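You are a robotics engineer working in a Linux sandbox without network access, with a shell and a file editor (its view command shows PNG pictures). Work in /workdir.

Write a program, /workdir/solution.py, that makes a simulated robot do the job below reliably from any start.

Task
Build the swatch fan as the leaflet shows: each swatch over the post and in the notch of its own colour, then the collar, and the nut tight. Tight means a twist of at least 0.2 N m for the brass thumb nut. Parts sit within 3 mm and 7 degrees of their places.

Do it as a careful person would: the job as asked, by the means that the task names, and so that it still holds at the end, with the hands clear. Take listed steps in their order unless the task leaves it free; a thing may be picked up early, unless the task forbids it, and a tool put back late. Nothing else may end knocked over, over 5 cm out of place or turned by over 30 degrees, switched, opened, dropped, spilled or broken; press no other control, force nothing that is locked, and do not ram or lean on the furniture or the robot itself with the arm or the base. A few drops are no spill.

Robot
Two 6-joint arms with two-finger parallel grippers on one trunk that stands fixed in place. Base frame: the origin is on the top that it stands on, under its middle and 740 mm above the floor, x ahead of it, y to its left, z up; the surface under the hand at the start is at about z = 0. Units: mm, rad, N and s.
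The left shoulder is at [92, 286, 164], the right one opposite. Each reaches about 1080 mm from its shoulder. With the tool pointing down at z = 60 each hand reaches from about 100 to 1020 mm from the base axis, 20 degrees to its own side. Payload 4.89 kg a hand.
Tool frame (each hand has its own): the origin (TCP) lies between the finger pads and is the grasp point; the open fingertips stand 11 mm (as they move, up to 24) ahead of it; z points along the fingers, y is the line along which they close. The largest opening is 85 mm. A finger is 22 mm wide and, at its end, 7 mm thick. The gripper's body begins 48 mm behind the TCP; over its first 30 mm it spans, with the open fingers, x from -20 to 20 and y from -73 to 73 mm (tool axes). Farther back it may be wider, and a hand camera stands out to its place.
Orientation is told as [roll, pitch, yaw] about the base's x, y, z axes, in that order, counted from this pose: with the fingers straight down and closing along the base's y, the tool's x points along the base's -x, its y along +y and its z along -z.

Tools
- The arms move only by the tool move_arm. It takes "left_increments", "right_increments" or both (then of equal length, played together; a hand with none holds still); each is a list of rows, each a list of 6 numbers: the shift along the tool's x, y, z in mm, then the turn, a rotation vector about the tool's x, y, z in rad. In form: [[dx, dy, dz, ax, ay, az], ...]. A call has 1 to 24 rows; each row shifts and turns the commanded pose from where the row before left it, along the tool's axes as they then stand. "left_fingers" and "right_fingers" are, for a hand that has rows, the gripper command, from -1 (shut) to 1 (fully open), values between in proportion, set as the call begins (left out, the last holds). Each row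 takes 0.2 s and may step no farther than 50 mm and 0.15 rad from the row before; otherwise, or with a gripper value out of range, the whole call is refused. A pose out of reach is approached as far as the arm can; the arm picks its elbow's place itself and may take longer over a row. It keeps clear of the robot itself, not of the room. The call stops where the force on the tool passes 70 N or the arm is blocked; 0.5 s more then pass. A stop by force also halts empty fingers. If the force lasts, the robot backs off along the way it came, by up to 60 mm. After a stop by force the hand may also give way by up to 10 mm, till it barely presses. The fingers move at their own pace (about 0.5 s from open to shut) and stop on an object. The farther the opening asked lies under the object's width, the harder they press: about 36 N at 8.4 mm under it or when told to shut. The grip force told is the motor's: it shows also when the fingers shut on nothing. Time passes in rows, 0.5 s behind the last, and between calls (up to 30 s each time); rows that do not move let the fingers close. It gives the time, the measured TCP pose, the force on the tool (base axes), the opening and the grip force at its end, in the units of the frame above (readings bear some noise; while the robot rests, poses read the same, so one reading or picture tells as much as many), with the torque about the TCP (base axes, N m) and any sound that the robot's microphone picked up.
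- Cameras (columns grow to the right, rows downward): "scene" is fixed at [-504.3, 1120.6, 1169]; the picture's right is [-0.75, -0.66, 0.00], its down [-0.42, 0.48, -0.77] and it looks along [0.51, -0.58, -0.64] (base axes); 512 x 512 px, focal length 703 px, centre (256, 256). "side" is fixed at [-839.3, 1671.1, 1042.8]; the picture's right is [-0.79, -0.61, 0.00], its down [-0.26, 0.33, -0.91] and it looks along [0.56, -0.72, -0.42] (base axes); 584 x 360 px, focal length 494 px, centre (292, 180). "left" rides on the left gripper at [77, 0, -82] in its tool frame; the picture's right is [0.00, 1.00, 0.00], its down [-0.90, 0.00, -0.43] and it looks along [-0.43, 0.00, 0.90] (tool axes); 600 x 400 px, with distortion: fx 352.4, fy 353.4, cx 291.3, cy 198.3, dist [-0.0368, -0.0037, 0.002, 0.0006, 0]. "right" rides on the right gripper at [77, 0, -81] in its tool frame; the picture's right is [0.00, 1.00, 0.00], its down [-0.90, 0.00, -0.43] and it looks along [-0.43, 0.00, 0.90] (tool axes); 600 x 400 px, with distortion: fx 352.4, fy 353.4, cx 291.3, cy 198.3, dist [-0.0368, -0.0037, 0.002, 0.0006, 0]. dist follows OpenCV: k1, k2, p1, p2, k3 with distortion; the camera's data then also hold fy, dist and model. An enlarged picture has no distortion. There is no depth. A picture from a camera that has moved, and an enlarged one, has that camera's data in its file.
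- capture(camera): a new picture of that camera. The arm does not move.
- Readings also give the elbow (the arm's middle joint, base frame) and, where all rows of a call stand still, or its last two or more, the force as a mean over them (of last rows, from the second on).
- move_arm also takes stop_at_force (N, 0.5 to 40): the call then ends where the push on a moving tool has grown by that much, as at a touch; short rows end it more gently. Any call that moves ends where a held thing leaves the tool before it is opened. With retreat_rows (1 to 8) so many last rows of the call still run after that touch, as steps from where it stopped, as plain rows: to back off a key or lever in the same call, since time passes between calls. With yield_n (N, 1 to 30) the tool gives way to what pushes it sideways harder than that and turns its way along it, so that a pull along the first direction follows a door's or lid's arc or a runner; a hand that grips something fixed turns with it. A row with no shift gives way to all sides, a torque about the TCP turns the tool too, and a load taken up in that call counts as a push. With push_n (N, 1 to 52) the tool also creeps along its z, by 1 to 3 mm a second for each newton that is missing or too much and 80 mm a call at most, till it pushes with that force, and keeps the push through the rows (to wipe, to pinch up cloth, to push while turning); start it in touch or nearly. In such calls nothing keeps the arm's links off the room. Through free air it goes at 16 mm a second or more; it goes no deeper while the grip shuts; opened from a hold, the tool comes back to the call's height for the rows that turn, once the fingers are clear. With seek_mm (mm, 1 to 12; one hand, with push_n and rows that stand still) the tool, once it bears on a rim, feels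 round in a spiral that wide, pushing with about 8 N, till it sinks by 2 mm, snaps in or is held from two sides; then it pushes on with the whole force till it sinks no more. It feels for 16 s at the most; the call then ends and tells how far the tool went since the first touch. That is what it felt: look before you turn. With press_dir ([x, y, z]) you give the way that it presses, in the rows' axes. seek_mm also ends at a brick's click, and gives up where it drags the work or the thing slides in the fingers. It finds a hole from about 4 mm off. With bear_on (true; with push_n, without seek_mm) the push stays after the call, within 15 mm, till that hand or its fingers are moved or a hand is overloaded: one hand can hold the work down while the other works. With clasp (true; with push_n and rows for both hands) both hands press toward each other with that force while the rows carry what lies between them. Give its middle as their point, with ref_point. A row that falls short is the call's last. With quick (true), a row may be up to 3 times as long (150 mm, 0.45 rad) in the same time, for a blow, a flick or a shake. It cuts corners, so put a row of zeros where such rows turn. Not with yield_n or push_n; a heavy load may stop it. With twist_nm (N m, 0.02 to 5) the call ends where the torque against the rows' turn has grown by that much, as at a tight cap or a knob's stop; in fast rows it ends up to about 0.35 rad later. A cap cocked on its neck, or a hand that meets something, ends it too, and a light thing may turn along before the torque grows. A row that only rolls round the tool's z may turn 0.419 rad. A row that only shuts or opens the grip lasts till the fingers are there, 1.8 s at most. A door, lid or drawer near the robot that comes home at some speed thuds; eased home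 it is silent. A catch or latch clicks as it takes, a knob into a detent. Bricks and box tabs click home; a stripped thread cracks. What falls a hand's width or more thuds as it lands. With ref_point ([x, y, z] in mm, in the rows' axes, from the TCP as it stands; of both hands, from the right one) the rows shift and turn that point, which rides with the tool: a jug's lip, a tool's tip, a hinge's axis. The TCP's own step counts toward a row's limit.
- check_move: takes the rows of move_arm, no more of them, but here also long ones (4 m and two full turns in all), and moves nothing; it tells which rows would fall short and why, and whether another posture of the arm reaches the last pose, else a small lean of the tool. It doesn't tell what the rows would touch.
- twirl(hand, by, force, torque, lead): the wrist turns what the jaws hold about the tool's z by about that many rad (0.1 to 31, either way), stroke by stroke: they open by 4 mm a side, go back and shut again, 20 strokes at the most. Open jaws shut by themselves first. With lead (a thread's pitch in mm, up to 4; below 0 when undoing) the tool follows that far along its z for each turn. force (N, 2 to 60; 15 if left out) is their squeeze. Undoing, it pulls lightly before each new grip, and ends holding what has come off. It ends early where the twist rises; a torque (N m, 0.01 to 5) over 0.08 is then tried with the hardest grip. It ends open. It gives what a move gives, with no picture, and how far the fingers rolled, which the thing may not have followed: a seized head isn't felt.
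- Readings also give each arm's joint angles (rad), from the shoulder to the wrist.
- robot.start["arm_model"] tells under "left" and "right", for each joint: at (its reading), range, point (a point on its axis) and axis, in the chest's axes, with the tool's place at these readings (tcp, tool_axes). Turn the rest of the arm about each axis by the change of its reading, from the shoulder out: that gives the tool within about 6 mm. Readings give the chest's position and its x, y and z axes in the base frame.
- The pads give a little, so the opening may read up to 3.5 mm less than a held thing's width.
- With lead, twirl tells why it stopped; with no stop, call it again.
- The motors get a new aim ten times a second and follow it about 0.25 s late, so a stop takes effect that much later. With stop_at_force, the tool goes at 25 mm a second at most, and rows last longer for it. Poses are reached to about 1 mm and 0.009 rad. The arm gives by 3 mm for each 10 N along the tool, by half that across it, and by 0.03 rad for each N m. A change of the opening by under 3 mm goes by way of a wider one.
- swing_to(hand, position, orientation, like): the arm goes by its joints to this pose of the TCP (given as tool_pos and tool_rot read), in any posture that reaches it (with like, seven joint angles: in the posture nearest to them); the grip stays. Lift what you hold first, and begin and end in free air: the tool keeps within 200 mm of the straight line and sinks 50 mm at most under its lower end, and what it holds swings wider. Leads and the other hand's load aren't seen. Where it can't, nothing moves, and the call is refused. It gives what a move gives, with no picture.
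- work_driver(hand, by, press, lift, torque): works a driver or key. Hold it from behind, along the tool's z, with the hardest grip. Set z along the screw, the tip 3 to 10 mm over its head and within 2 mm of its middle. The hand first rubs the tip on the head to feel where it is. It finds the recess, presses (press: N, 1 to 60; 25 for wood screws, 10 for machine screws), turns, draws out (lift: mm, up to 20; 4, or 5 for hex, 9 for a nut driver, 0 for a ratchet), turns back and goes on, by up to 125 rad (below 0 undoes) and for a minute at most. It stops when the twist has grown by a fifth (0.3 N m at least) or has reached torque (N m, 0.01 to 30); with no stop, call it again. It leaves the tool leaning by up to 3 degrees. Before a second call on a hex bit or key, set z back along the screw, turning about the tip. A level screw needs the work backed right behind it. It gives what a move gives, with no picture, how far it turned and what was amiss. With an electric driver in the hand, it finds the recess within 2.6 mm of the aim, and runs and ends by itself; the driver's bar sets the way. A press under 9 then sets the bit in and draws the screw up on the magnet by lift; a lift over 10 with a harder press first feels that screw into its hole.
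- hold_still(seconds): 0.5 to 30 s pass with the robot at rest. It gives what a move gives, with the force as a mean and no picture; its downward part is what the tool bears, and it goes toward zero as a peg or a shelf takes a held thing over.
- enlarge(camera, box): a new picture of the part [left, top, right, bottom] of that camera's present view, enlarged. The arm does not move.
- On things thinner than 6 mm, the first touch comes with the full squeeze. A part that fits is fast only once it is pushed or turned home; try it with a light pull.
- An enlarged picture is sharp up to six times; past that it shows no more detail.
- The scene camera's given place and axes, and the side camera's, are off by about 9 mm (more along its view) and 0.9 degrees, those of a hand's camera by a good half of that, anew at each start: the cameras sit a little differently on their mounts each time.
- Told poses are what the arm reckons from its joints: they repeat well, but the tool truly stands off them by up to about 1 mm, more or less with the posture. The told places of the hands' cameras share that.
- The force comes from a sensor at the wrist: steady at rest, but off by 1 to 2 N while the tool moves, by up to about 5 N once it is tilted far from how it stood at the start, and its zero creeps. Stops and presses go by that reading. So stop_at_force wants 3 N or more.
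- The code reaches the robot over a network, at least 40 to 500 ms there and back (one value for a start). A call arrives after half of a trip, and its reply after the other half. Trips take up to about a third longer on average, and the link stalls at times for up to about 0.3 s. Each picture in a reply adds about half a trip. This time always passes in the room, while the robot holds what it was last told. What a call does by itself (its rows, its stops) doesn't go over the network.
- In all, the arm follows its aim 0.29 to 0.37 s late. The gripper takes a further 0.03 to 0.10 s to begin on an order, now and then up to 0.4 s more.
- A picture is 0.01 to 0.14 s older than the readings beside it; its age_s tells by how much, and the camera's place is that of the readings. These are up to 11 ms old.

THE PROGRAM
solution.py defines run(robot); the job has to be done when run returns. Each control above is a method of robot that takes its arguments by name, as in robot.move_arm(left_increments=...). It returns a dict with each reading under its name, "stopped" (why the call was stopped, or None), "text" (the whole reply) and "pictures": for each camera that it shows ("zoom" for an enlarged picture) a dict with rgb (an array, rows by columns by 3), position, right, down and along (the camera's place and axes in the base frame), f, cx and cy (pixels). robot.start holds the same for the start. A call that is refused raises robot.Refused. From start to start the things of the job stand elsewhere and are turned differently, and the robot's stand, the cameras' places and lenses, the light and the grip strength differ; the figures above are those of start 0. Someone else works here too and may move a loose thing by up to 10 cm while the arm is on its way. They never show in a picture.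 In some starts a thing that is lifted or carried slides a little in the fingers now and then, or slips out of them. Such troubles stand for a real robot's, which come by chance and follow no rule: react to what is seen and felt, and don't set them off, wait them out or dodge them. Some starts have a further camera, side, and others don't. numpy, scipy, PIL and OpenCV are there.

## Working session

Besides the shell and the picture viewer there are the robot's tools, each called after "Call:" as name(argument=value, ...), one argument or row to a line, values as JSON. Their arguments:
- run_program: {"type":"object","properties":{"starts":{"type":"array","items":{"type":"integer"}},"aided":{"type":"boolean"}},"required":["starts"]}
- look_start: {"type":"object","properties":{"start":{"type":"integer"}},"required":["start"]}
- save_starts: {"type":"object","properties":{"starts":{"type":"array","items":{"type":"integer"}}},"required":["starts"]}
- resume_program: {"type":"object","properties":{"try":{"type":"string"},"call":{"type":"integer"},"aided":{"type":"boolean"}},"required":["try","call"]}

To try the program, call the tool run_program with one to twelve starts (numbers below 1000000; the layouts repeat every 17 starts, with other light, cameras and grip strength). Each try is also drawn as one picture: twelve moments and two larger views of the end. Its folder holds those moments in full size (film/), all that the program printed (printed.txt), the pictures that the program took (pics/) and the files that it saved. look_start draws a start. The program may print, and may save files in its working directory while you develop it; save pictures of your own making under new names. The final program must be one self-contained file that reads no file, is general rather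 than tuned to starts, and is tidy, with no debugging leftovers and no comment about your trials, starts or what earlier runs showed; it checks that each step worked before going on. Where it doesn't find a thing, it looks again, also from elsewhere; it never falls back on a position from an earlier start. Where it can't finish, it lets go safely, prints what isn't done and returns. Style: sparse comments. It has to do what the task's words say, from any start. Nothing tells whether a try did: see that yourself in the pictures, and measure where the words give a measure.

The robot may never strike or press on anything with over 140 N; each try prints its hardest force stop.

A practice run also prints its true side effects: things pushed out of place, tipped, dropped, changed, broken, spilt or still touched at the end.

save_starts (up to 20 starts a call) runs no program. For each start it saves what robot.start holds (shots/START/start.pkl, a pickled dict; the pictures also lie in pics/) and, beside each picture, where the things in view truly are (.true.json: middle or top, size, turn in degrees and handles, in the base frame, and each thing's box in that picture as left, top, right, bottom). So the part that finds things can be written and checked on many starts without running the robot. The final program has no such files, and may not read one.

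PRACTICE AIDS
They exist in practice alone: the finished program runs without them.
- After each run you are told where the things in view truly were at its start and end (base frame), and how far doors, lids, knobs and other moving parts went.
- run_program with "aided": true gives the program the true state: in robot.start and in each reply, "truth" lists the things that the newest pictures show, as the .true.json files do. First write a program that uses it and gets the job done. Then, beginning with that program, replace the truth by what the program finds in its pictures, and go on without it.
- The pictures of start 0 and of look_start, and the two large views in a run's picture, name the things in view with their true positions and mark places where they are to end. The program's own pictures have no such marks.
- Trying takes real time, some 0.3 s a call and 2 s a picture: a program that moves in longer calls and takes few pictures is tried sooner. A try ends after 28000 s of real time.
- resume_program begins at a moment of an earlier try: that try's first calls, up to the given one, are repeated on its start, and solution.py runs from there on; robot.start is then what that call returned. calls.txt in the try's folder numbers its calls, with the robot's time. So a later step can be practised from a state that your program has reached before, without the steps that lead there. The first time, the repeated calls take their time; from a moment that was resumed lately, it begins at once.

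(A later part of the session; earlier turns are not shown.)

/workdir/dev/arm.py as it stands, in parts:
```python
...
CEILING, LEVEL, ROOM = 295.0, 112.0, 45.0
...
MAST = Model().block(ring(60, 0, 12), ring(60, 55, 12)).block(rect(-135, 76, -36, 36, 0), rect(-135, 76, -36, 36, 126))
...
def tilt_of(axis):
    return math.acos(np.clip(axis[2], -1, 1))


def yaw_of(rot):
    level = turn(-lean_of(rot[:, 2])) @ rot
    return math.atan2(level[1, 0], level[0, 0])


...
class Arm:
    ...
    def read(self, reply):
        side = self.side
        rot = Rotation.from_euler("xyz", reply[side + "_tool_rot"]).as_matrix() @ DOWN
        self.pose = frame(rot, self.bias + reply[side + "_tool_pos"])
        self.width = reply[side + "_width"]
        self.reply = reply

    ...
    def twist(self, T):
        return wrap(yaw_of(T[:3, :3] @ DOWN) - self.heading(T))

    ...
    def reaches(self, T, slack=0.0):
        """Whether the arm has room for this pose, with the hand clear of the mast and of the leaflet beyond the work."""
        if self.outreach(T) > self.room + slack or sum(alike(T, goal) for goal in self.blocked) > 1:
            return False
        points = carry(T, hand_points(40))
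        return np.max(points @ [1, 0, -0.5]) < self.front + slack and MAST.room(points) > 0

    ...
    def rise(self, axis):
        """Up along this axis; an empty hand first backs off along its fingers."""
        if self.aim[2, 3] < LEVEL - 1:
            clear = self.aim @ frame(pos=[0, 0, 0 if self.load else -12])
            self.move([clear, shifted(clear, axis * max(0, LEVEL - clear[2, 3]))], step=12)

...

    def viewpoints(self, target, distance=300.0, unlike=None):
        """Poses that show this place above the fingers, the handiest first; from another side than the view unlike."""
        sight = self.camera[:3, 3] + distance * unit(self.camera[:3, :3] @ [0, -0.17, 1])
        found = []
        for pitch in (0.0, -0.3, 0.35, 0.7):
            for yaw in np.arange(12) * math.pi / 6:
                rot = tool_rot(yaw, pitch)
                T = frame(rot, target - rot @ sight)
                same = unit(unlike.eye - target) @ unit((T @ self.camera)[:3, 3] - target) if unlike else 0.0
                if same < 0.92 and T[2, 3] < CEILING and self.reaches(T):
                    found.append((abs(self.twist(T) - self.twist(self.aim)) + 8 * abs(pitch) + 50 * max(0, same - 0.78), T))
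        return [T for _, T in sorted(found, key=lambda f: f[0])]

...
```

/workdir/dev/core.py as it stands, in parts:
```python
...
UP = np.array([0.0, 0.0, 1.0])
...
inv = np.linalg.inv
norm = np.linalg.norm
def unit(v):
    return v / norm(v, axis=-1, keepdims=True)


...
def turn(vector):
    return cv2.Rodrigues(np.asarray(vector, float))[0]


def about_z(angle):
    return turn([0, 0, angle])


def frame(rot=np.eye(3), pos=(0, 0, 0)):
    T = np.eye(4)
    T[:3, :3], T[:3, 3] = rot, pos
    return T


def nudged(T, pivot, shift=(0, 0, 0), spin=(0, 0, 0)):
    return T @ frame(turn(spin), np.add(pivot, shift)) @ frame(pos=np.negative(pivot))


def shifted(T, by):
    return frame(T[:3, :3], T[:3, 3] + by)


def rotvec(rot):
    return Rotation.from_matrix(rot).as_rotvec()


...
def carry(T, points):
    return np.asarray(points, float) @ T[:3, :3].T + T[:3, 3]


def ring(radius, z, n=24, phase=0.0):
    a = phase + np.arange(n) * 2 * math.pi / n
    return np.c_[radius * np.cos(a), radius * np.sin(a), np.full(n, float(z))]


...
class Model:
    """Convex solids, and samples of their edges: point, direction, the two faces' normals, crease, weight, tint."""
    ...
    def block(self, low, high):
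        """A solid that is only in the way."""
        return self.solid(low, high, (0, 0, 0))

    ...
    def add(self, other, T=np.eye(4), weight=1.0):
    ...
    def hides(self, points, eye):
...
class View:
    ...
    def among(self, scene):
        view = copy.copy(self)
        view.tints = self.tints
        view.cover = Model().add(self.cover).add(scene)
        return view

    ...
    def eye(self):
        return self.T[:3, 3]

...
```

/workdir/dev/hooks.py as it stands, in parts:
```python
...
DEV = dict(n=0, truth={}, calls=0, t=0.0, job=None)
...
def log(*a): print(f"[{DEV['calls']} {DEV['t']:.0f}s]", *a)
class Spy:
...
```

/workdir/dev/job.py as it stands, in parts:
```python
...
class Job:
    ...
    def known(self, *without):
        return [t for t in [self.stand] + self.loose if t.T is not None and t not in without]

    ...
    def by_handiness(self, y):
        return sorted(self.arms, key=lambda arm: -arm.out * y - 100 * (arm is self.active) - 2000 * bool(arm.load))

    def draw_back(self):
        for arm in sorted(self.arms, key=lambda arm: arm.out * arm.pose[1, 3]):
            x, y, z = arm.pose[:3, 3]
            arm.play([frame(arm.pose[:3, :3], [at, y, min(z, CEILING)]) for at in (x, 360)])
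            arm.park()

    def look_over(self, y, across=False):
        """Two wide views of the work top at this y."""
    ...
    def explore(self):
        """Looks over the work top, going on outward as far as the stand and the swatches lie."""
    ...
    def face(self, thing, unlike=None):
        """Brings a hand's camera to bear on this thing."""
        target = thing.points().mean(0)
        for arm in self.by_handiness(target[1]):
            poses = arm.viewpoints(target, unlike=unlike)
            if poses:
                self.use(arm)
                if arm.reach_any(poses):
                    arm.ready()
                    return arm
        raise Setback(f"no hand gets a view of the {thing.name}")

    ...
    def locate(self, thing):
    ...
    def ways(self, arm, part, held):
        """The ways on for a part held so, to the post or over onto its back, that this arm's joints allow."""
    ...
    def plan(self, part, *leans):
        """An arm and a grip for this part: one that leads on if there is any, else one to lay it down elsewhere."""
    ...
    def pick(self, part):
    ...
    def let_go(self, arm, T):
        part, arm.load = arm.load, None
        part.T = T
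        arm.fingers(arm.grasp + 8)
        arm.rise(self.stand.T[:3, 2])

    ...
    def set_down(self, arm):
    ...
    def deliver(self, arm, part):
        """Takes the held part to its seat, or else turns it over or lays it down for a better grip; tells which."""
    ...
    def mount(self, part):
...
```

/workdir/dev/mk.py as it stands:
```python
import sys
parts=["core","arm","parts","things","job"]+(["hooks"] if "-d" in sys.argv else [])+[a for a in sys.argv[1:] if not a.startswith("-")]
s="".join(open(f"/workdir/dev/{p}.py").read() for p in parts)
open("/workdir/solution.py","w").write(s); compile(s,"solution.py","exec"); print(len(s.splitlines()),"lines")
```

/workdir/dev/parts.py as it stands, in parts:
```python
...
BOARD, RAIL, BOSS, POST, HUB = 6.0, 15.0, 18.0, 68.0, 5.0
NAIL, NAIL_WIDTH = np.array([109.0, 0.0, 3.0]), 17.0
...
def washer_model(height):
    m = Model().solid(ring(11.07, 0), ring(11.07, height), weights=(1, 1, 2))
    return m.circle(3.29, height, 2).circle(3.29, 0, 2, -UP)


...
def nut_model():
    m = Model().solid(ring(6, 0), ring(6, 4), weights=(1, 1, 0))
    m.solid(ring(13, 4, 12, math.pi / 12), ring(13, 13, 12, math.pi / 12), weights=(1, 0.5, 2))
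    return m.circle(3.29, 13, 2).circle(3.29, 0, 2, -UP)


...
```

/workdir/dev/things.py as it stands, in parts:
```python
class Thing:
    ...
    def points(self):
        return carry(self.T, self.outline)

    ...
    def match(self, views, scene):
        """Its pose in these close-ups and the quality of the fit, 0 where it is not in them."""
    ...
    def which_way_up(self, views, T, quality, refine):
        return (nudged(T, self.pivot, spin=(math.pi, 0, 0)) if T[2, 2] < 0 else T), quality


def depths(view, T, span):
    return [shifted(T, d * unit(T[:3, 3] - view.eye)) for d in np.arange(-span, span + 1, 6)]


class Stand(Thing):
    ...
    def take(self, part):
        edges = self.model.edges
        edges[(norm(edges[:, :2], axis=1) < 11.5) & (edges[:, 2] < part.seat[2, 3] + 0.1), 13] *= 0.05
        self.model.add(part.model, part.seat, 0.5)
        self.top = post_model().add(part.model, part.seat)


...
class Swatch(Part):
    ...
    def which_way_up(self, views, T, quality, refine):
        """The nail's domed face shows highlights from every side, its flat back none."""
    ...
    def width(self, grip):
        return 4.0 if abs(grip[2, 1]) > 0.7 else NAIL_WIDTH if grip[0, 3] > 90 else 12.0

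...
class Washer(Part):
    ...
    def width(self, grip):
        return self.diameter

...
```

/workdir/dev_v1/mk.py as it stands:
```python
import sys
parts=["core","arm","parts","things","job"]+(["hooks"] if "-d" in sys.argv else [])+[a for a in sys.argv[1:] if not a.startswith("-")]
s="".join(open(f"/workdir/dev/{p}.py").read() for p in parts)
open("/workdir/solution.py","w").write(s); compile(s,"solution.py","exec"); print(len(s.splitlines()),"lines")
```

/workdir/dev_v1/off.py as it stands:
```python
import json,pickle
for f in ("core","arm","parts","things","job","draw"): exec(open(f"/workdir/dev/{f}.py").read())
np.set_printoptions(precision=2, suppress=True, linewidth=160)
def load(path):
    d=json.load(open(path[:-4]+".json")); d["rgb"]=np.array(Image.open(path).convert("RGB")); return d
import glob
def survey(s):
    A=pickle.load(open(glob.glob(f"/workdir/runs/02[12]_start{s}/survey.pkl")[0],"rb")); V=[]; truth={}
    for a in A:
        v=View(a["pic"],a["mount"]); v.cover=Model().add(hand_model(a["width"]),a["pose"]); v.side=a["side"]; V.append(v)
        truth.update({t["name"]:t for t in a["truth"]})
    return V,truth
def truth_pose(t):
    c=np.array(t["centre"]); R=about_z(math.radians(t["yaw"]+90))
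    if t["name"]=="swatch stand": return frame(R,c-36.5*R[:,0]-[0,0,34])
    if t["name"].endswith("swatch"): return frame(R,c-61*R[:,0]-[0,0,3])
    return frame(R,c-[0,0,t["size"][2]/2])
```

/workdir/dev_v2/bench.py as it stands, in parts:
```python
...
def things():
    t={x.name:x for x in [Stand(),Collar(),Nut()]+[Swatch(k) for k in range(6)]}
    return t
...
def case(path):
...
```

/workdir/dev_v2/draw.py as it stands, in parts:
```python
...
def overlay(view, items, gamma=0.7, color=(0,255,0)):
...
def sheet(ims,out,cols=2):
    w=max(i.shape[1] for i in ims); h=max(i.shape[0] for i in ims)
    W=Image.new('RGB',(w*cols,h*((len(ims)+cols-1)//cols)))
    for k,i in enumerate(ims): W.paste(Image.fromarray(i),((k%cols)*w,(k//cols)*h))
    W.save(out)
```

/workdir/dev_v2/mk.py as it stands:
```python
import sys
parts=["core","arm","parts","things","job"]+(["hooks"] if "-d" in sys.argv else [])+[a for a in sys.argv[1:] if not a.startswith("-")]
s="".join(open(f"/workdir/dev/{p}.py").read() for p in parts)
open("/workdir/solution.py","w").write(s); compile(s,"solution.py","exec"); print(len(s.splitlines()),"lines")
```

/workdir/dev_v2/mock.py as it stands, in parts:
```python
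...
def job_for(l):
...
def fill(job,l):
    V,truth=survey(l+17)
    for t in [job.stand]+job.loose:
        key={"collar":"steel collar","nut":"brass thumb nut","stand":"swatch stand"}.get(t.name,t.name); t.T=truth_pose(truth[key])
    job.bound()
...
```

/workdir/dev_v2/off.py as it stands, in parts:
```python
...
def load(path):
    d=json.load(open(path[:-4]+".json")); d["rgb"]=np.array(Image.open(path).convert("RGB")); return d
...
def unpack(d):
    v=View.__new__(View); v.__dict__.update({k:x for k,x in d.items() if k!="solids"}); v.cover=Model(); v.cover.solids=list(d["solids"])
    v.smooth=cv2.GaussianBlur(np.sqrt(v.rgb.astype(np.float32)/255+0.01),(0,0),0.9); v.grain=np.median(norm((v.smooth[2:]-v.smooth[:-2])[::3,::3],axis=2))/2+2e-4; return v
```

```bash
                for anew in (False, True, True):
                    if not usable or anew and not arm.crowded:
                        break
                    self.use(arm, anew)
                    for grip in usable:
                        if (arm.can(arm.route(self.hover(part, grip)) + [part.T @ grip])
                                and (not direct or self.way(arm, part, inv(grip)))):
                            return arm, grip
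        raise Setback(f"no hand gets at the {part.name}")

    def hover(self, part, grip, back=30.0):
        return part.T @ grip @ frame(pos=[0, 0, -back])

    def approach(self, part, *leans):
        """Brings an open hand round this part, after a last look from just above it."""
        arm, grip = self.plan(part, *leans)
        part.bad_grips.append(part.T @ grip)
        arm.fingers(part.width(grip) + 12)
        arm.travel(self.hover(part, grip))
        marks = part.points() if part.overturned else carry(part.T, [(0, 0, 0), 1.7 * grip[:3, 3] * [1, 1, 0]])
        view = arm.look(marks, 20).among(self.scene(part))
        arm.trust(0.7)
        T, quality = part.near([view], part.T, np.minimum(part.spread, [4, 4, 2, 0.01, 0.01, 1]), 10)
        if quality < part.sure:
            raise Setback(f"the {part.name} is no longer where it was")
        part.T = T
        arm.move([self.hover(part, grip, 8)], step=12)
        if not arm.play([part.T @ grip], step=1.5, stop_at_force=4):
            if (inv(arm.pose) @ part.T @ grip)[2, 3] > 2.2:
                raise Setback(f"the fingers met something beside the {part.name}")
            arm.move([arm.aim @ frame(pos=[0, 0, -0.7])])
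        return arm

    def pick(self, part):
        arm = self.approach(part)
        held = inv(arm.pose) @ part.T
        width = part.width(inv(held))
        arm.fingers(0)
        if abs(arm.width - width) > 3:
            arm.fingers(width + 12)
            raise Setback(f"the fingers did not get hold of the {part.name}")
        part.bad_grips.pop()
        arm.load, arm.held, arm.grasp = part, held, width
        arm.rise(self.stand.T[:3, 2])

'''+s[k:]
i,k=s.index("    def let_go("),s.index("    def recover(")
s=s[:i]+'''    def let_go(self, arm, T):
        part, arm.load = arm.load, None
        part.T = T
        arm.fingers(arm.grasp + 8)
        arm.rise(self.stand.T[:3, 2])

    def spots(self, part, behind=0):
        """Free places to lay this part down, on the rails or in their row, the handiest first."""
        middle, scene, found = np.mean(self.homes, 0)[:, 3], self.scene(part), []
        swatch = part in self.swatches
        body = np.linspace(part.outline[0] - [behind, 0, 0], part.outline[len(part.outline) // 2], 16)
        for home in self.homes:
            for d in (0, 80, 130, 180):
                place = home @ frame(pos=[43, d * np.sign((inv(home) @ middle)[1]), 0 if swatch and not d else BOARD - RAIL])
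                for yaw in (0, math.pi)[:1 + swatch]:
                    T = place @ frame(about_z(yaw)) @ frame(pos=[-43 * swatch, 0, 0])
                    if scene.room(carry(T, body)) > 32 and self.rails.room(carry(T, body + 6 * UP * swatch)) > 0:
                        tried = sum(norm((T - bad)[:2, 3]) < 20 for bad in part.bad_spots)
                        found.append((2 * d + 100 * yaw + 500 * tried + abs(T[1, 3] - self.stand.T[1, 3]), T))
        return [T for _, T in sorted(found, key=lambda f: f[0])]

    def rests(self, arm, spot, most):
        """Tool poses that put the load on this spot, as nearly upright as a lean of the tool by most allows."""
        part, poses = arm.load, []
        for yaw in part.seat_yaws:
            T = spot @ frame(about_z(yaw))
            lean = lean_of(-(T @ inv(arm.held))[:3, 2])
            T = frame(turn(-lean * ramp(most, norm(lean) + 1e-9, 0)) @ T[:3, :3], T[:3, 3])
            tool = T @ inv(arm.held)
            lowest = carry(T, part.model.edges[:, :3])[:, 2].min(), carry(tool, hand_points(arm.grasp))[:, 2].min()
            lifts = spot[2, 3] - lowest[0], BOARD - lowest[1]
            if lifts[1] < lifts[0] + 12:
                poses.append(shifted(tool, max(lifts) * UP))
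        return sorted(poses, key=lambda T: abs(arm.twist(T)))

    def set_down(self, arm):
        part, scene = arm.load, self.scene()
        part.bad_spots.append(part.T)

        @cache
        def promising(i):
            return any(cost < 8 and self.leads_on(other, part, spots[i], grip)
                       for grip, cost in self.choices(part, spots[i], [0.0]) for other in self.arms)

        spots = self.spots(part)
        for most, choosy in ((0.85, True), (0.85, False), (0.65, False), (0.4, False)):
            for i, spot in enumerate(spots):
                for tool in filter(arm.reaches, self.rests(arm, spot, most)):
                    above, below = shifted(tool, 8 * UP), shifted(tool, (-6 - spot[2, 3]) * UP)
                    if (self.clearance(scene, tool, arm.grasp + 8, 0) > 0 and (not choosy or promising(i))
                            and arm.can(arm.route(above) + [below])):
                        arm.travel(above)
                        arm.play([below], step=1.0, stop_at_force=3)
                        return self.let_go(arm, arm.pose @ arm.held)
        raise Setback(f"there is no place to lay the {part.name} down")

    def turn_over(self, arm, way):
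        arm.travel(way[0])
        arm.play(way[1:], step=6, swing=0.05, stop_at_force=20)
        nail = carry(arm.pose @ arm.held, NAIL)
        along = way[-1][:3, 3] - way[0][:3, 3]
        self.let_go(arm, frame(about_z(math.atan2(along[1], along[0])), np.r_[nail[:2], RAIL]) @ frame(pos=[-NAIL[0], 0, 0]))

    def deliver(self, arm, part):
        """Takes the held part to its seat, or else turns it over or lays it down for a better grip; tells which."""
        way = self.way(arm, part, arm.held)
        if way and part.overturned:
            self.turn_over(arm, way)
            return False
        if way:
            yaw = yaw_of((inv(self.stand.T @ part.seat) @ way[-1] @ arm.held)[:3, :3])
            arm.travel(way[0])
            self.sight(arm, part)
            if tilt_of(-arm.held[:3, 2]) < 0.35:
                self.let_go(arm, self.thread(arm, part, yaw))
                return True
        self.set_down(arm)
        return False

'''+s[k:]
open(j,'w').write(s)
sub(j,'''        grip = arm.pose @ frame(pos=[0, 0, tip_ahead(part.width) - part.depth])
        starts = [grip @ nudge([0, 0, 0, 0, a, 0]) @ inv(grip) @ arm.pose @ arm.held for a in (0, 0.1, -0.1, 0.25, -0.25)]
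''','''        pads = (0, 0, tip_ahead(arm.grasp) - 3)
        starts = [nudged(arm.pose, pads, spin=(0, a, 0)) @ arm.held for a in (0, 0.1, -0.1, 0.25, -0.25)]
''')
sub(j,"for _ in range(16):\n            try:\n                if shaken","for _ in range(24):\n            try:\n                if shaken")
sub(j,'''        return self.approach(nut, nut.grips([0.0]))
''','''        arm = self.approach(nut, [0.0])
        nut.bad_grips.pop()
        return arm
''')
h='/workdir/dev/hooks.py'
sub(h,'''def _(f, s, part, grips):
    t0 = time.process_time(); arm, grip = f(s, part, grips);''','''def _(f, s, part, *leans):
    t0 = time.process_time(); arm, grip = f(s, part, *leans);''')
sub(h,'''likeness(views, t.probes, np.r_[T[:3, 3], Rotation.from_matrix(T[:3, :3]).as_euler("ZYX")][None])''','''likeness(views, t.lies[-1][0], np.r_[T[:3, 3], Rotation.from_matrix(T[:3, :3]).as_euler("ZYX")[:2]][None])''')
sub(h,'''err(s, T), f"cpu''','''err(s, T), "OVERTURNED" * getattr(s, "overturned", False), f"cpu''')
sub(h,'''    log("set down", arm.load.name, six(arm.held)); return f(s, arm)''','''    part = arm.load; log("set down", part.name, six(arm.held)); t0 = time.process_time(); f(s, arm); log("   laid at", six(part.T), f"cpu {time.process_time()-t0:.1f}")
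@wrap_(Job, "turn_over")
def _(f, s, arm, way):
    log("turn over", arm.side, six(way[0] @ frame(DOWN)), six(way[-1] @ frame(DOWN))); f(s, arm, way)''')
sub('/workdir/dev/resume.py','''    for a, d, l in zip''','''    for h in job.homes: h[2, 3] = RAIL; job.rails.add(rails_model(), h)
    for a, d, l in zip''')
E
python3 /tmp/ed2.py; grep -n "nudge(\|\.probes\|\.depth\b\|part\.width\b[^(]\|seat_yaw(" dev/{core,arm,parts,things,job,hooks}.py; python3 dev/mk.py -d
(python3 dev/bench.py 'runs/033_start14/m_*.pkl' > /tmp/b1.txt 2>&1 &  python3 dev/bench.py 'runs/029_start0/m_*.pkl' '' -1 > /tmp/b2.txt 2>&1; wait); cat /tmp/b1.txt /tmp/b2.txt | cut -c1-170
```

```text
1664 lines
033_start14/m_002.pkl stand 2 q 0.73->0.73 err [ 0.14 -0.24 -0.31] -> [ 0.14 -0.24 -0.31] [ 0.01 -3.55] 0.4s
033_start14/m_004.pkl red swatch 2 q 0.66->0.67 err [-0.61  0.52 -0.9 ] -> [-0.59  0.54 -0.92] [1.12 0.69] 2.5s
033_start14/m_009.pkl stand 2 q 0.61->0.61 err [-1.06  0.5  -0.31] -> [-1.06  0.5  -0.31] [-0.04 -3.5 ] 0.4s
033_start14/m_013.pkl stand 2 q 0.55->0.55 err [-0.62  0.75 -1.1 ] -> [-0.6   0.76 -1.06] [-0.01 -3.52] 1.2s
033_start14/m_017.pkl red swatch 2 q 0.68->0.67 err [-0.04  0.75 -1.67] -> [-0.04  0.76 -1.7 ] [-4.67  9.63] 3.3s
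033_start14/m_022.pkl red swatch 2 q 0.67->0.68 err [-0.65  0.27 -0.56] -> [-0.61  0.19  0.29] [-0.89 -2.8 ] 2.6s
033_start14/m_024.pkl orange swatch 2 q 0.78->0.78 err [ 0.12 -0.33 -0.81] -> [ 0.12 -0.33 -0.81] [1.1  0.29] 0.3s
033_start14/m_029.pkl orange swatch 2 q 0.69->0.68 err [-0.02  0.62 -1.09] -> [-0.01  0.6  -0.98] [ 0.44 -2.43] 2.6s
033_start14/m_031.pkl yellow swatch 2 q 0.87->0.87 err [-0.73 -0.48 -0.74] -> [-0.73 -0.48 -0.74] [0.52 0.31] 0.3s
033_start14/m_036.pkl yellow swatch 2 q 0.62->0.62 err [-0.73 -0.29 -1.31] -> [-0.71 -0.29 -1.3 ] [ 1.37 -2.82] 2.3s
033_start14/m_038.pkl green swatch 2 q 0.76->0.76 err [-0.61 -0.36 -1.9 ] -> [-0.61 -0.36 -1.9 ] [1.74 0.49] 0.2s
033_start14/m_041.pkl stand 2 q 0.54->0.54 err [-0.04  0.98 -1.  ] -> [-0.05  0.98 -1.01] [ 0.04 -3.5 ] 2.6s
033_start14/m_044.pkl green swatch 2 q 0.67->0.67 err [-0.65  0.78 -0.99] -> [-0.62  0.78 -0.95] [0.32 6.01] 2.2s
033_start14/m_049.pkl green swatch 2 q 0.61->0.62 err [-0.25  0.43 -1.22] -> [-0.25  0.43 -1.23] [-0.72 -2.36] 2.8s
033_start14/m_051.pkl blue swatch 2 q 0.74->0.74 err [-0.86 -0.11 -0.77] -> [-0.89 -0.09 -0.82] [1.19 0.57] 2.6s
033_start14/m_056.pkl stand 2 q 0.48->0.48 err [-0.93 -0.51 -0.05] -> [-0.94 -0.52 -0.03] [ 0.5  -3.13] 3.9s
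033_start14/m_060.pkl blue swatch 2 q 0.60->0.60 err [-1.    0.15 -2.46] -> [-0.92  0.15 -2.29] [ 0.55 -2.46] 3.1s
033_start14/m_062.pkl purple swatch 2 q 0.85->0.85 err [-0.74  0.1  -1.65] -> [-0.74  0.1  -1.65] [0.04 0.62] 0.2s
033_start14/m_065.pkl stand 2 q 0.57->0.57 err [-0.21  0.08 -1.2 ] -> [-0.21  0.08 -1.2 ] [-0.03 -3.26] 0.5s
033_start14/m_067.pkl purple swatch 2 q 0.71->0.71 err [-0.34  0.24  0.22] -> [-0.39  0.24  0.15] [ 8.75 -0.03] 2.5s
033_start14/m_072.pkl purple swatch 2 q 0.64->0.64 err [-0.17  0.1   1.58] -> [-0.17  0.09  1.58] [ 1.75 -5.7 ] 2.1s
033_start14/m_074.pkl collar 2 q 0.76->0.76 err [ 0.33 -0.27 -1.1 ] -> [ 0.33 -0.27 -1.1 ] [-0.19 -1.11] 0.1s
033_start14/m_077.pkl stand 2 q 0.52->0.52 err [-0.63  0.25 -0.57] -> [-0.63  0.25 -0.58] [ 0.16 -3.29] 2.8s
033_start14/m_079.pkl collar 2 q 0.47->0.47 err [ 0.62 -0.38  0.62] -> [ 0.62 -0.38  0.62] [0.54 0.47] 1.0s
033_start14/m_082.pkl stand 2 q 0.54->0.54 err [-0.71  0.41 -0.54] -> [-0.71  0.41 -0.54] [ 0.2  -3.43] 2.8s
033_start14/m_084.pkl collar 2 q 0.47->0.47 err [ 0.65 -0.43  0.9 ] -> [ 0.65 -0.43  0.9 ] [0.5  0.52] 1.0s
033_start14/m_087.pkl stand 2 q 0.54->0.55 err [-0.49  0.29 -0.71] -> [-0.49  0.24 -0.59] [ 0.23 -3.28] 2.8s
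033_start14/m_089.pkl collar 2 q 0.47->0.47 err [ 0.71 -0.59  0.79] -> [ 0.71 -0.59  0.79] [ 0.57 -0.05] 1.0s
033_start14/m_092.pkl stand 2 q 0.54->0.54 err [-0.47  0.27 -0.35] -> [-0.47  0.27 -0.35] [ 0.27 -3.33] 2.8s
033_start14/m_094.pkl collar 2 q 0.47->0.47 err [ 0.72 -0.51  0.52] -> [ 0.72 -0.51  0.52] [0.54 0.43] 0.9s
033_start14/m_097.pkl stand 2 q 0.53->0.53 err [-0.6   0.16 -0.48] -> [-0.6   0.16 -0.47] [ 0.22 -3.47] 2.6s
033_start14/m_099.pkl collar 2 q 0.47->0.47 err [ 0.65 -0.43  0.38] -> [ 0.65 -0.43  0.38] [ 0.7  -0.08] 0.9s
033_start14/m_102.pkl stand 2 q 0.53->0.53 err [-0.61  0.34 -0.32] -> [-0.61  0.34 -0.32] [ 0.15 -3.44] 2.9s
033_start14/m_104.pkl collar 2 q 0.47->0.47 err [ 0.48 -0.39  0.58] -> [ 0.48 -0.39  0.58] [0.55 0.72] 1.0s
033_start14/m_107.pkl stand 2 q 0.55->0.55 err [-0.55  0.14 -0.43] -> [-0.55  0.14 -0.43] [ 0.23 -3.43] 3.2s
033_start14/m_109.pkl collar 2 q 0.47->0.47 err [ 0.69 -0.36  0.82] -> [ 0.69 -0.36  0.82] [0.46 0.49] 1.1s
033_start14/m_112.pkl stand 2 q 0.53->0.53 err [-0.46  0.36 -0.32] -> [-0.46  0.36 -0.32] [ 0.26 -3.46] 3.1s
033_start14/m_114.pkl collar 2 q 0.47->0.47 err [ 0.4  -0.39  0.82] -> [ 0.4  -0.39  0.82] [0.53 0.43] 1.0s
033_start14/m_117.pkl stand 2 q 0.53->0.53 err [-0.65  0.2  -0.29] -> [-0.65  0.19 -0.25] [ 0.17 -3.5 ] 3.2s
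033_start14/m_119.pkl collar 2 q 0.46->0.46 err [ 0.61 -0.58  0.67] -> [ 0.61 -0.58  0.67] [0.63 0.41] 1.0s
033_start14/m_122.pkl stand 2 q 0.53->0.53 err [-0.45  0.36 -0.58] -> [-0.45  0.34 -0.52] [ 0.22 -3.37] 3.1s
033_start14/m_124.pkl collar 2 q 0.47->0.47 err [ 0.55 -0.44  0.63] -> [ 0.55 -0.44  0.63] [0.72 0.66] 1.1s
033_start14/m_127.pkl stand 2 q 0.52->0.52 err [-0.69  0.38 -0.52] -> [-0.69  0.38 -0.52] [ 0.24 -3.29] 3.0s
033_start14/m_129.pkl collar 2 q 0.47->0.47 err [ 0.73 -0.28  0.32] -> [ 0.73 -0.28  0.32] [0.66 0.42] 1.0s
033_start14/m_132.pkl stand 2 q 0.54->0.54 err [-0.81  0.45 -0.41] -> [-0.81  0.45 -0.43] [ 0.26 -3.36] 3.0s
033_start14/m_134.pkl collar 2 q 0.47->0.47 err [ 0.59 -0.34  0.56] -> [ 0.59 -0.34  0.56] [0.59 0.68] 1.0s
033_start14/m_137.pkl stand 2 q 0.53->0.53 err [-0.74  0.36 -0.66] -> [-0.76  0.39 -0.67] [ 0.2  -3.43] 3.0s
033_start14/m_139.pkl collar 2 q 0.47->0.47 err [ 0.31 -0.36  0.9 ] -> [ 0.31 -0.36  0.9 ] [0.57 0.51] 1.0s
033_start14/m_142.pkl stand 2 q 0.53->0.53 err [-0.74  0.26 -0.47] -> [-0.74  0.27 -0.5 ] [ 0.3  -3.29] 3.3s
033_start14/m_144.pkl collar 2 q 0.46->0.46 err [ 0.69 -0.24  0.37] -> [ 0.69 -0.24  0.37] [ 0.74 -0.02] 1.2s
033_start14/m_147.pkl stand 2 q 0.53->0.53 err [-0.44  0.21 -0.38] -> [-0.44  0.24 -0.44] [ 0.16 -3.44] 3.3s
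033_start14/m_149.pkl collar 2 q 0.47->0.47 err [ 0.58 -0.3   0.54] -> [ 0.58 -0.3   0.54] [0.73 0.7 ] 1.1s
029_start0/m_002.pkl stand 2 q 0.43->0.69 err [-1.13  1.09  0.11] -> [-1.13  1.08 -0.11] [0.25 0.01] 0.7s
029_start0/m_004.pkl red swatch 2 q 0.73->0.88 err [-1.23  0.53  1.48] -> [-1.36  0.57  0.19] [0.15 0.77] 0.5s
029_start0/m_007.pkl stand 2 q 0.49->0.71 err [-1.27  0.86  0.75] -> [-1.21  0.84  0.76] [-0.01 -0.02] 0.6s
029_start0/m_008.pkl red swatch 1 q 0.24->0.70 err [  4.45  -3.04 -13.39] -> [-0.75 -0.12 -5.94] [-36.28  81.95] 2.7s
029_start0/m_009.pkl red swatch 1 q 0.37->0.70 err [ -3.26 -10.03 -17.7 ] -> [ 1.1  -3.32 -0.32] [-35.56  79.94] 1.6s
029_start0/m_010.pkl red swatch 2 q 0.17->0.69 err [-1.75  1.33 -3.96] -> [-1.03  0.    2.13] [-36.09  81.19] 4.1s
029_start0/m_011.pkl red swatch 1 q 0.31->0.56 err [ 359.93 -159.37   -3.44] -> [ 361.4  -144.94   -8.45] [-45.44 -77.48] 2.1s
029_start0/m_012.pkl red swatch 1 q 0.28->0.46 err [ 362.73 -155.02  -18.82] -> [ 361.08 -156.18  -28.42] [19.47 69.06] 2.0s
029_start0/m_013.pkl red swatch 2 q 0.34->0.33 err [ 348.62 -241.    -37.11] -> [ 351.62 -240.02  -40.49] [ -2.89 -63.45] 2.3s
029_start0/m_014.pkl stand 1 q 0.00->0.00 err None -> None None 0.3s
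029_start0/m_015.pkl stand 1 q 0.00->0.00 err None -> None None 0.4s
029_start0/m_016.pkl stand 1 q 0.00->0.00 err None -> None None 0.3s
029_start0/m_017.pkl stand 1 q 0.00->0.00 err None -> None None 0.4s
029_start0/m_019.pkl stand 2 q 0.00->0.00 err None -> None None 0.6s
029_start0/m_020.pkl stand 1 q 0.00->0.00 err None -> None None 0.3s
029_start0/m_021.pkl stand 1 q 0.00->0.00 err None -> None None 0.3s
029_start0/m_022.pkl stand 1 q 0.00->0.00 err None -> None None 0.4s
029_start0/m_024.pkl stand 2 q 0.50->0.57 err [-0.88  1.28 -0.06] -> [-0.77  1.2   0.05] [ 0.38 -0.01] 0.4s
029_start0/m_026.pkl stand 2 q 0.52->0.57 err [-1.3   0.41  1.22] -> [-1.31  0.39  1.09] [-0.07  0.02] 0.4s
029_start0/m_028.pkl stand 2 q 0.51->0.57 err [-1.23  0.36  1.01] -> [-1.24  0.35  1.02] [-0.05  0.04] 0.4s
029_start0/m_030.pkl stand 2 q 0.52->0.57 err [-1.33  0.3   1.2 ] -> [-1.29  0.32  1.1 ] [-0.1  -0.01] 0.4s
029_start0/m_032.pkl stand 2 q 0.51->0.58 err [-1.38  0.42  1.01] -> [-1.4   0.4   1.08] [-0.03  0.02] 0.4s
```

```bash
cd /workdir; cat > /tmp/v.py <<'E'
exec(open('/workdir/dev/bench.py').read().split('if __name__')[0])
ims=[]
for p in sys.argv[1:]:
    thing,V,scene,truth,Told,q=case(p); T,q=thing.match(V,scene); print(p,q,getattr(thing,'overturned',0))
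    ims+=[overlay(v.among(scene),[(thing.model,T)]) for v in V]
sheet(ims,'/tmp/v.jpg',2)
E
python3 /tmp/v.py runs/033_start14/m_079.pkl runs/033_start14/m_074.pkl runs/029_start0/m_010.pkl; python3 - <<'E'
exec(open('/workdir/dev/bench.py').read().split('if __name__')[0])
rows=pickle.load(open('/tmp/nailviews.pkl','rb'))
bad=0
for i,(p,name,T,V,tilt) in enumerate(rows):
    th=things()[name]; th.which_way_up([unpack(v) for v in V[:2]],T,1,None)
    if th.overturned!=((tilt or 0)>90): print('wrong',i,name,tilt); bad+=1
print(len(rows),bad)
E
```

```text
runs/033_start14/m_079.pkl 0.469567259038106 False
runs/033_start14/m_074.pkl 0.7613708002827106 False
runs/029_start0/m_010.pkl 0.6916729100297445 False
116 0
```

View /tmp/v.jpg

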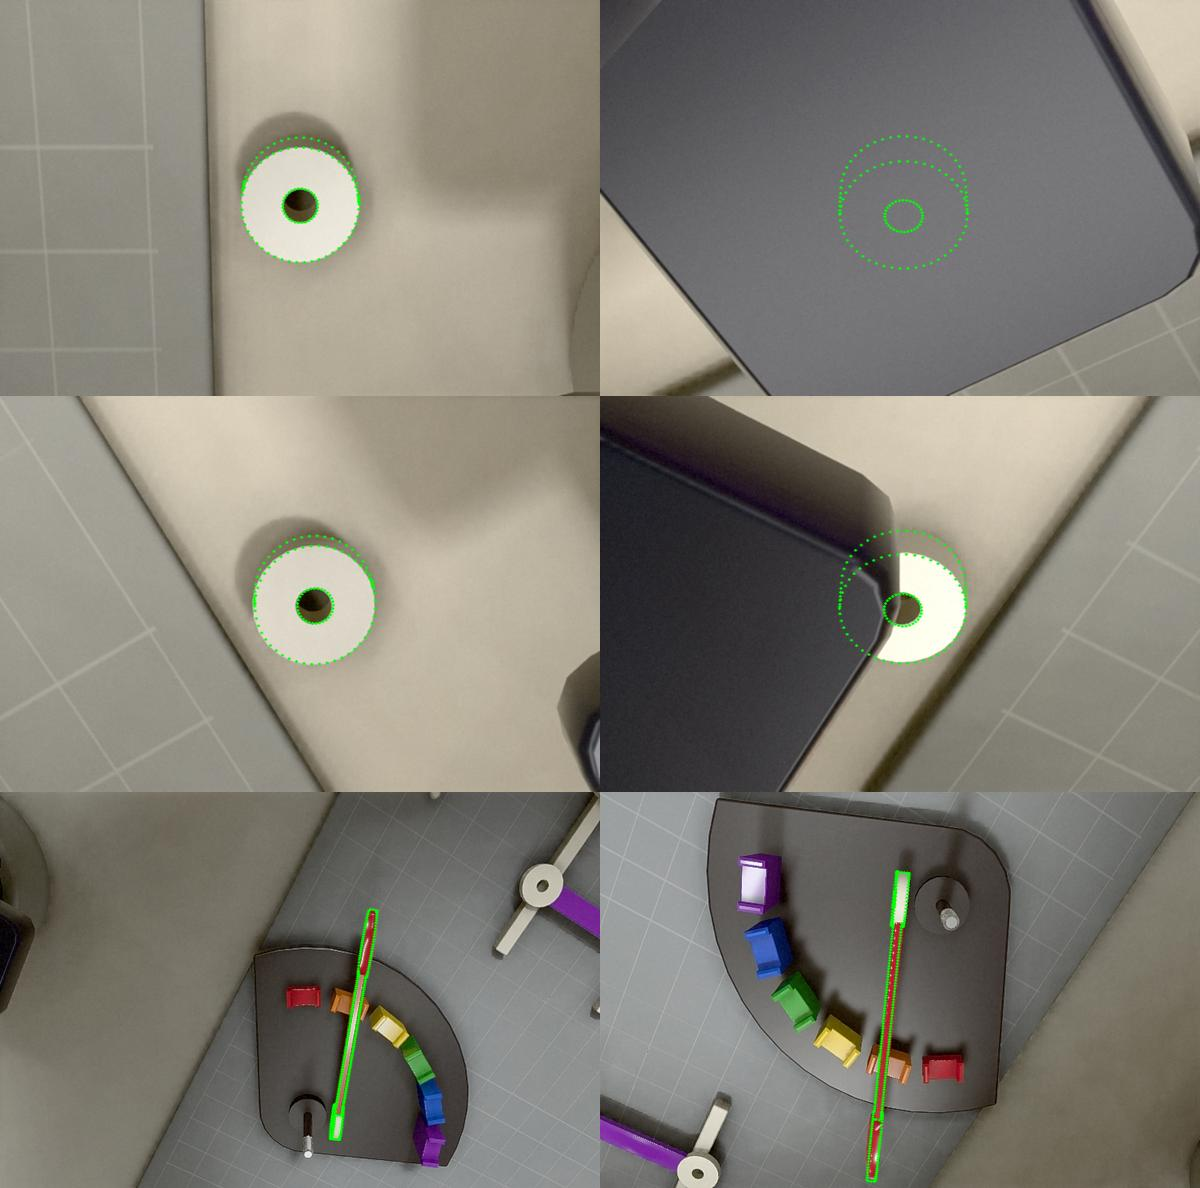

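```bash
cd /workdir; cat > /tmp/sub.py <<'E'
def sub(path, old, new, n=1):
    path=path if '/' in path else f'/workdir/dev/{path}.py'
    s=open(path).read()
    assert s.count(old)>=1, (path, old)
    assert n==0 or s.count(old)==n, (path, old, s.count(old))
    open(path,'w').write(s.replace(old,new))
E
cp /tmp/sub.py dev/sub.py
python3 - <<'E'
exec(open('/tmp/sub.py').read())
sub('arm','''    def viewpoints(self, target, distance=300.0, unlike=None):
        """Poses that show this place above the fingers, the handiest first; from another side than the view unlike."""
        sight = self.camera[:3, 3] + distance * unit(self.camera[:3, :3] @ [0, -0.17, 1])
        found = []
''','''    def viewpoints(self, points, cover, unlike=None):
        """Poses that show these points above the fingers, the handiest first; from another side than the view unlike."""
        sight = self.camera[:3, 3] + 300 * unit(self.camera[:3, :3] @ [0, -0.17, 1])
        target, found = points.mean(0), []
''')
sub('arm','''                same = unit(unlike.eye - target) @ unit((T @ self.camera)[:3, 3] - target) if unlike else 0.0
                if same < 0.92 and T[2, 3] < CEILING and self.reaches(T):
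                    found.append((abs(self.twist(T) - self.twist(self.aim)) + 8 * abs(pitch) + 50 * max(0, same - 0.78), T))''',
'''                eye = (T @ self.camera)[:3, 3]
                same = unit(unlike.eye - target) @ unit(eye - target) if unlike else 0.0
                if same < 0.92 and T[2, 3] < CEILING and self.reaches(T):
                    cost = 8 * abs(pitch) + 50 * max(0, same - 0.78) + 16 * cover.hides(points + 3 * UP, eye).mean()
                    found.append((cost + abs(self.twist(T) - self.twist(self.aim)), T))''')
sub('job','''        target = thing.points().mean(0)
        for arm in self.by_handiness(target[1]):
            poses = arm.viewpoints(target, unlike=unlike)
''','''        cover = self.scene(thing).add(MAST) if thing is not self.stand else Model().add(MAST)
        for arm in self.arms:
            cover.add(Model().block(ring(70, -160, 8), ring(70, 70, 8)), frame(pos=arm.base))
        for arm in self.by_handiness(thing.points()[:, 1].mean()):
            poses = arm.viewpoints(thing.points(), cover, unlike)
''')
E
cat > dev/mock2.py <<'E'
import sys,time
exec(open('/workdir/dev/mock.py').read().split('if __name__')[0])
def six(T): return f"{T[:3,3].round()} {np.degrees(rotvec(T[:3,:3])).round()}"
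for l in map(int,sys.argv[1:]) if sys.argv[1:] else range(17):
    job=job_for(l); job.draw_back(); fill(job,l); out=[]
    for a in job.arms: a.fingers=lambda w:None
    t0=time.process_time()
    for t in job.loose:
        try:
            a,g=job.plan(t); out.append(f"{a.side[0]}{g[0,3]:.0f}{'f' if g[0,0]>0 and t in job.swatches else ''}{'' if any(job.ways(a,t,inv(g))) else ' RELAY'}{f' lean{tilt_of(-g[:3,2]):.2f}' if abs(g[2,2])<.99 else ''}")
        except Setback as e: out.append("NOPLAN")
    print(l,out,f"{time.process_time()-t0:.1f}s")
    for k in (0,3,5):
        t=job.swatches[k]; job.loose=job.swatches[k:]+[job.collar,job.nut]; t0=time.process_time()
        t.T=job.stand.T@frame(about_z(0.3)@turn([0,-0.3,0]),[10,-25,10]); t.overturned=True; steps=[]
        try:
            for i in range(4):
                a,g=job.plan(t); a.aim=a.pose=t.T@g; a.load,a.held,a.grasp=t,inv(g),t.width(g)
                way=job.way(a,t,a.held)
                if way:
                    steps.append(f"FLIP {a.side[0]} lean {tilt_of(-g[:3,2]):.1f}{'f' if g[0,0]>0 else ''} to {way[-1][:2,3].round()} tw {a.twist(a.aim):.1f}->{a.twist(way[0]):.1f}"); a.load=None; break
                job.set_down(a); t.T=shifted(t.T,UP*21*(t.T[2,3]<0)); t.T[2,3]=RAIL if min(norm((carry(t.T,(43,0,0))-carry(h,(43,0,0)))[:2]) for h in job.homes)<5 else BOARD
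                steps.append(f"relay {a.side[0]} {t.T[:3,3].round()} yaw {yaw_of(t.T[:3,:3]):.1f}")
        except Setback as e: steps.append(str(e))
        t.overturned=False
        for a in job.arms: a.load=None
        print("    ",k,steps,f"{time.process_time()-t0:.1f}s")
E
python3 dev/mock2.py
```

```text
0 ['r30', 'l30', 'r30', 'l30', 'r30', 'l30', 'l0', 'l0'] 0.9s
     0 ['FLIP l lean 0.9 to [ 264. -219.] tw 1.8->1.2'] 0.4s
     3 ['FLIP l lean 0.9 to [ 264. -219.] tw 1.8->1.2'] 0.3s
     5 ['FLIP l lean 0.9 to [254. 161.] tw 1.8->0.7'] 0.3s
1 ['r30', 'l30', 'r30', 'l30', 'r30', 'l30f', 'l0', 'l0'] 1.1s
     0 ['FLIP l lean 0.9 to [ 283. -218.] tw -1.5->1.2'] 0.4s
     3 ['FLIP l lean 0.9 to [ 283. -218.] tw -1.5->1.2'] 0.3s
     5 ['FLIP l lean 0.9 to [281. 162.] tw -1.5->0.6'] 0.3s
2 ['r30', 'r30', 'r30f', 'r30', 'r30', 'r30', 'r0', 'r0'] 0.9s
     0 ['FLIP r lean 0.5f to [ 268. -875.] tw 0.1->-1.5'] 0.2s
     3 ['FLIP r lean 0.5f to [ 268. -875.] tw 0.1->-1.5'] 0.2s
     5 ['FLIP r lean 0.5f to [ 268. -875.] tw 0.1->-1.5'] 0.2s
3 ['r30', 'l30', 'r30', 'l30', 'r30', 'l30', 'l0', 'r0'] 1.0s
     0 ['FLIP r lean 0.9 to [ 295. -158.] tw 0.8->-0.7'] 0.4s
     3 ['FLIP r lean 0.9 to [ 295. -158.] tw 0.8->-0.7'] 0.3s
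     5 ['FLIP r lean 0.9 to [ 295. -158.] tw 0.8->-0.7'] 0.3s
4 ['r30', 'r30', 'r30', 'l30', 'r30', 'r30', 'r0', 'r0'] 0.9s
     0 ['FLIP r lean 0.9 to [ 308. -177.] tw 0.8->-0.5'] 0.4s
     3 ['FLIP r lean 0.9 to [ 308. -177.] tw 0.8->-0.5'] 0.3s
     5 ['FLIP r lean 0.9 to [ 308. -177.] tw 0.8->-0.5'] 0.3s
5 ['r30', 'l30', 'r30', 'l30', 'r30', 'l30', 'l0', 'l0'] 0.9s
     0 ['FLIP l lean 0.9 to [ 308. -220.] tw 1.9->1.1'] 0.4s
     3 ['FLIP l lean 0.9 to [ 308. -220.] tw 1.9->1.1'] 0.3s
     5 ['FLIP l lean 0.9 to [308. 160.] tw 1.9->0.6'] 0.3s
6 ['r30', 'l30', 'r30', 'l30', 'r30', 'l30', 'l0', 'l0'] 1.0s
     0 ['relay l [ 321. -175.   15.] yaw -0.0', 'FLIP r lean 0.5 to [295. -94.] tw -0.2->-0.9'] 0.4s
     3 ['relay r [ 321. -175.   15.] yaw -0.0', 'FLIP r lean 0.5 to [310. 266.] tw -0.2->-1.2'] 0.4s
     5 ['relay r [ 321. -175.   15.] yaw -0.0', 'FLIP r lean 0.5 to [308. 206.] tw -0.2->-1.2'] 0.4s
7 ['l30', 'l30', 'l30', 'l30', 'l30', 'l30', 'l0', 'l0'] 0.9s
     0 ['FLIP l lean 0.9 to [271. -60.] tw 0.6->1.1'] 0.4s
     3 ['FLIP l lean 0.9 to [271. -60.] tw 0.6->1.1'] 0.4s
     5 ['FLIP l lean 0.9 to [271. -60.] tw 0.6->1.1'] 0.3s
8 ['r30', 'l30', 'r30', 'l30', 'r30', 'l30', 'l0', 'r0'] 0.9s
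     0 ['FLIP r lean 0.9 to [ 297. -183.] tw -1.4->-0.6'] 0.3s
     3 ['FLIP r lean 0.9 to [310. 177.] tw -1.4->-1.1'] 0.3s
     5 ['FLIP r lean 0.9 to [307. 117.] tw -1.4->-1.1'] 0.3s
9 ['r30', 'r30', 'r30', 'l30', 'r30', 'r30', 'r0', 'r0'] 0.9s
     0 ['FLIP r lean 0.9 to [316. -32.] tw -0.9->-0.9'] 0.3s
     3 ['FLIP r lean 0.9 to [318. 158.] tw -0.9->-1.1'] 0.3s
     5 ['FLIP r lean 0.9 to [318.  98.] tw -0.9->-1.0'] 0.3s
10 ['r30', 'l30', 'r30', 'l30', 'r30', 'l30', 'l0', 'l0'] 0.9s
     0 ['FLIP l lean 0.9f to [ 308. -170.] tw -0.0->-2.0'] 0.3s
     3 ['FLIP l lean 0.9f to [ 308. -170.] tw -0.0->-2.0'] 0.2s
     5 ['FLIP l lean 0.9f to [ 308. -170.] tw -0.0->-2.0'] 0.2s
11 ['r30', 'l30', 'r30', 'l30', 'r30', 'l30', 'l0', 'r0'] 0.9s
     0 ['FLIP r lean 0.9 to [ 283. -147.] tw -1.4->-0.7'] 0.4s
     3 ['FLIP r lean 0.9 to [281. 163.] tw -1.4->-1.1'] 0.3s
     5 ['FLIP r lean 0.9 to [282. 103.] tw -1.4->-1.1'] 0.3s
12 ['r30', 'l30', 'r30', 'l30', 'r30', 'l30', 'l0', 'r0'] 0.9s
     0 ['FLIP r lean 0.9 to [242. -97.] tw 1.2->-0.9'] 0.3s
     3 ['FLIP r lean 0.9 to [231. 223.] tw 1.2->-1.2'] 0.3s
     5 ['FLIP r lean 0.9 to [233. 163.] tw 1.2->-1.2'] 0.3s
13 ['r30', 'r30', 'r30', 'l30', 'r30', 'r30', 'r0', 'r0'] 0.9s
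     0 ['FLIP r lean 0.5 to [310.  45.] tw 0.2->-1.1'] 0.2s
     3 ['FLIP r lean 0.5 to [315. 165.] tw 0.2->-1.2'] 0.2s
     5 ['FLIP r lean 0.5 to [313. 105.] tw 0.2->-1.1'] 0.2s
14 ['r30', 'l30', 'l30', 'l30', 'l30', 'l30', 'l6 RELAY lean0.50', 'l0'] 1.1s
     0 ['FLIP l lean 0.9 to [213. 146.] tw 0.3->0.9'] 0.5s
     3 ['FLIP l lean 0.9 to [213. 146.] tw 0.3->0.9'] 0.3s
     5 ['FLIP l lean 0.9 to [213. 146.] tw 0.3->0.9'] 0.3s
15 ['r30', 'r30', 'r30', 'l30', 'r30', 'r30', 'l0', 'l0'] 0.9s
     0 ['FLIP r lean 0.5 to [254.  68.] tw 0.9->-1.2'] 0.3s
     3 ['FLIP r lean 0.5 to [254. 208.] tw 0.9->-1.3'] 0.2s
     5 ['FLIP r lean 0.5 to [254. 148.] tw 0.9->-1.2'] 0.2s
16 ['r30', 'l30', 'r30', 'l30', 'r30', 'r30f', 'l0', 'l0'] 0.9s
     0 ['FLIP l lean 0.9 to [ 314. -273.] tw -0.3->1.2'] 0.4s
     3 ['FLIP l lean 0.9 to [312. 167.] tw -0.3->0.5'] 0.4s
     5 ['FLIP l lean 0.9 to [312. 107.] tw -0.3->0.7'] 0.3s
```

```bash
cd /workdir; cat > dev/x_rescue.py <<'E'


def run(robot):
    import builtins
    out, real = open("log.txt", "w"), builtins.print
    def quiet(*a, **k):
        real(*a, **k, file=out); out.flush()
        if not str(a[0]).startswith("["): real(f"[{DEV['calls']}]", *a, **k)
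    globals()["print"] = quiet
    robot = Spy(robot); job = Job(robot); keep = []
    def pack(v): return {k: x for k, x in v.__dict__.items() if k not in ("smooth", "tints", "cover")} | {"solids": v.cover.solids}
    def record(part):
        y = part.T[1, 3]; views = job.look_over(y + 70) + job.look_over(y - 40, True)
        key = {"collar": "steel collar", "nut": "brass thumb nut"}[part.name]; log("TRUTH", DEV["truth"][key])
        keep.append((part.name, dict(DEV["truth"]), {t.name: t.T for t in job.known()}, [pack(v) for v in views])); pickle.dump(keep, open("wide.pkl", "wb"))
    def relay(part):
        job.pick(part); job.set_down(job.active); job.locate(part)
        key = {"collar": "steel collar", "nut": "brass thumb nut"}[part.name]; log("TRUTH", DEV["truth"][key], f"tilt seen {math.degrees(tilt_of(part.T[:3, 2])):.0f}")
    job.draw_back(); job.explore(); job.locate(job.stand)
    red, nut, collar = job.swatches[0], job.nut, job.collar
    def one():
        job.locate(red); red.overturned = True
        for _ in range(3):
            job.pick(red); nail = job.active.grasp == NAIL_WIDTH; job.deliver(job.active, red); job.locate(red); log("TRUTH", DEV["truth"]["red swatch"])
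            if nail: break
            red.overturned = True
        job.mount(red); job.loose.remove(red); job.stand.take(red)
    def two():
        job.locate(nut); flip = nudged(np.eye(4), nut.pivot, spin=(math.pi, 0, 0))
        nut.model, nut.T, nut.depths = Model().add(nut_model(), flip), nut.T @ flip, nut.depths[::-1]
        relay(nut); record(nut); relay(nut); record(nut)
        nut.model, nut.T, nut.depths = nut_model(), nut.T @ flip, nut.depths[::-1]
        relay(nut); relay(nut)
    def three():
        job.locate(collar); flip = nudged(np.eye(4), collar.pivot, spin=(math.pi / 2, 0, 0))
        collar.model, collar.T, collar.depths = Model().add(washer_model(8), flip), collar.T @ inv(flip), (8.0, 2.5)
        job.pick(collar); job.set_down(job.active)
        collar.model, collar.T, collar.depths = washer_model(8), collar.T @ flip, (2.5, 8.0)
        record(collar); job.locate(collar); relay(collar)
    for step in (one, two, three):
        try: step()
        except Setback as e:
            log("SETBACK", e); job.active.rise(UP)
            if job.active.load: job.let_go(job.active, job.active.pose @ job.active.held)
E
python3 dev/mk.py -d x_rescue
```

```text
1712 lines
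```

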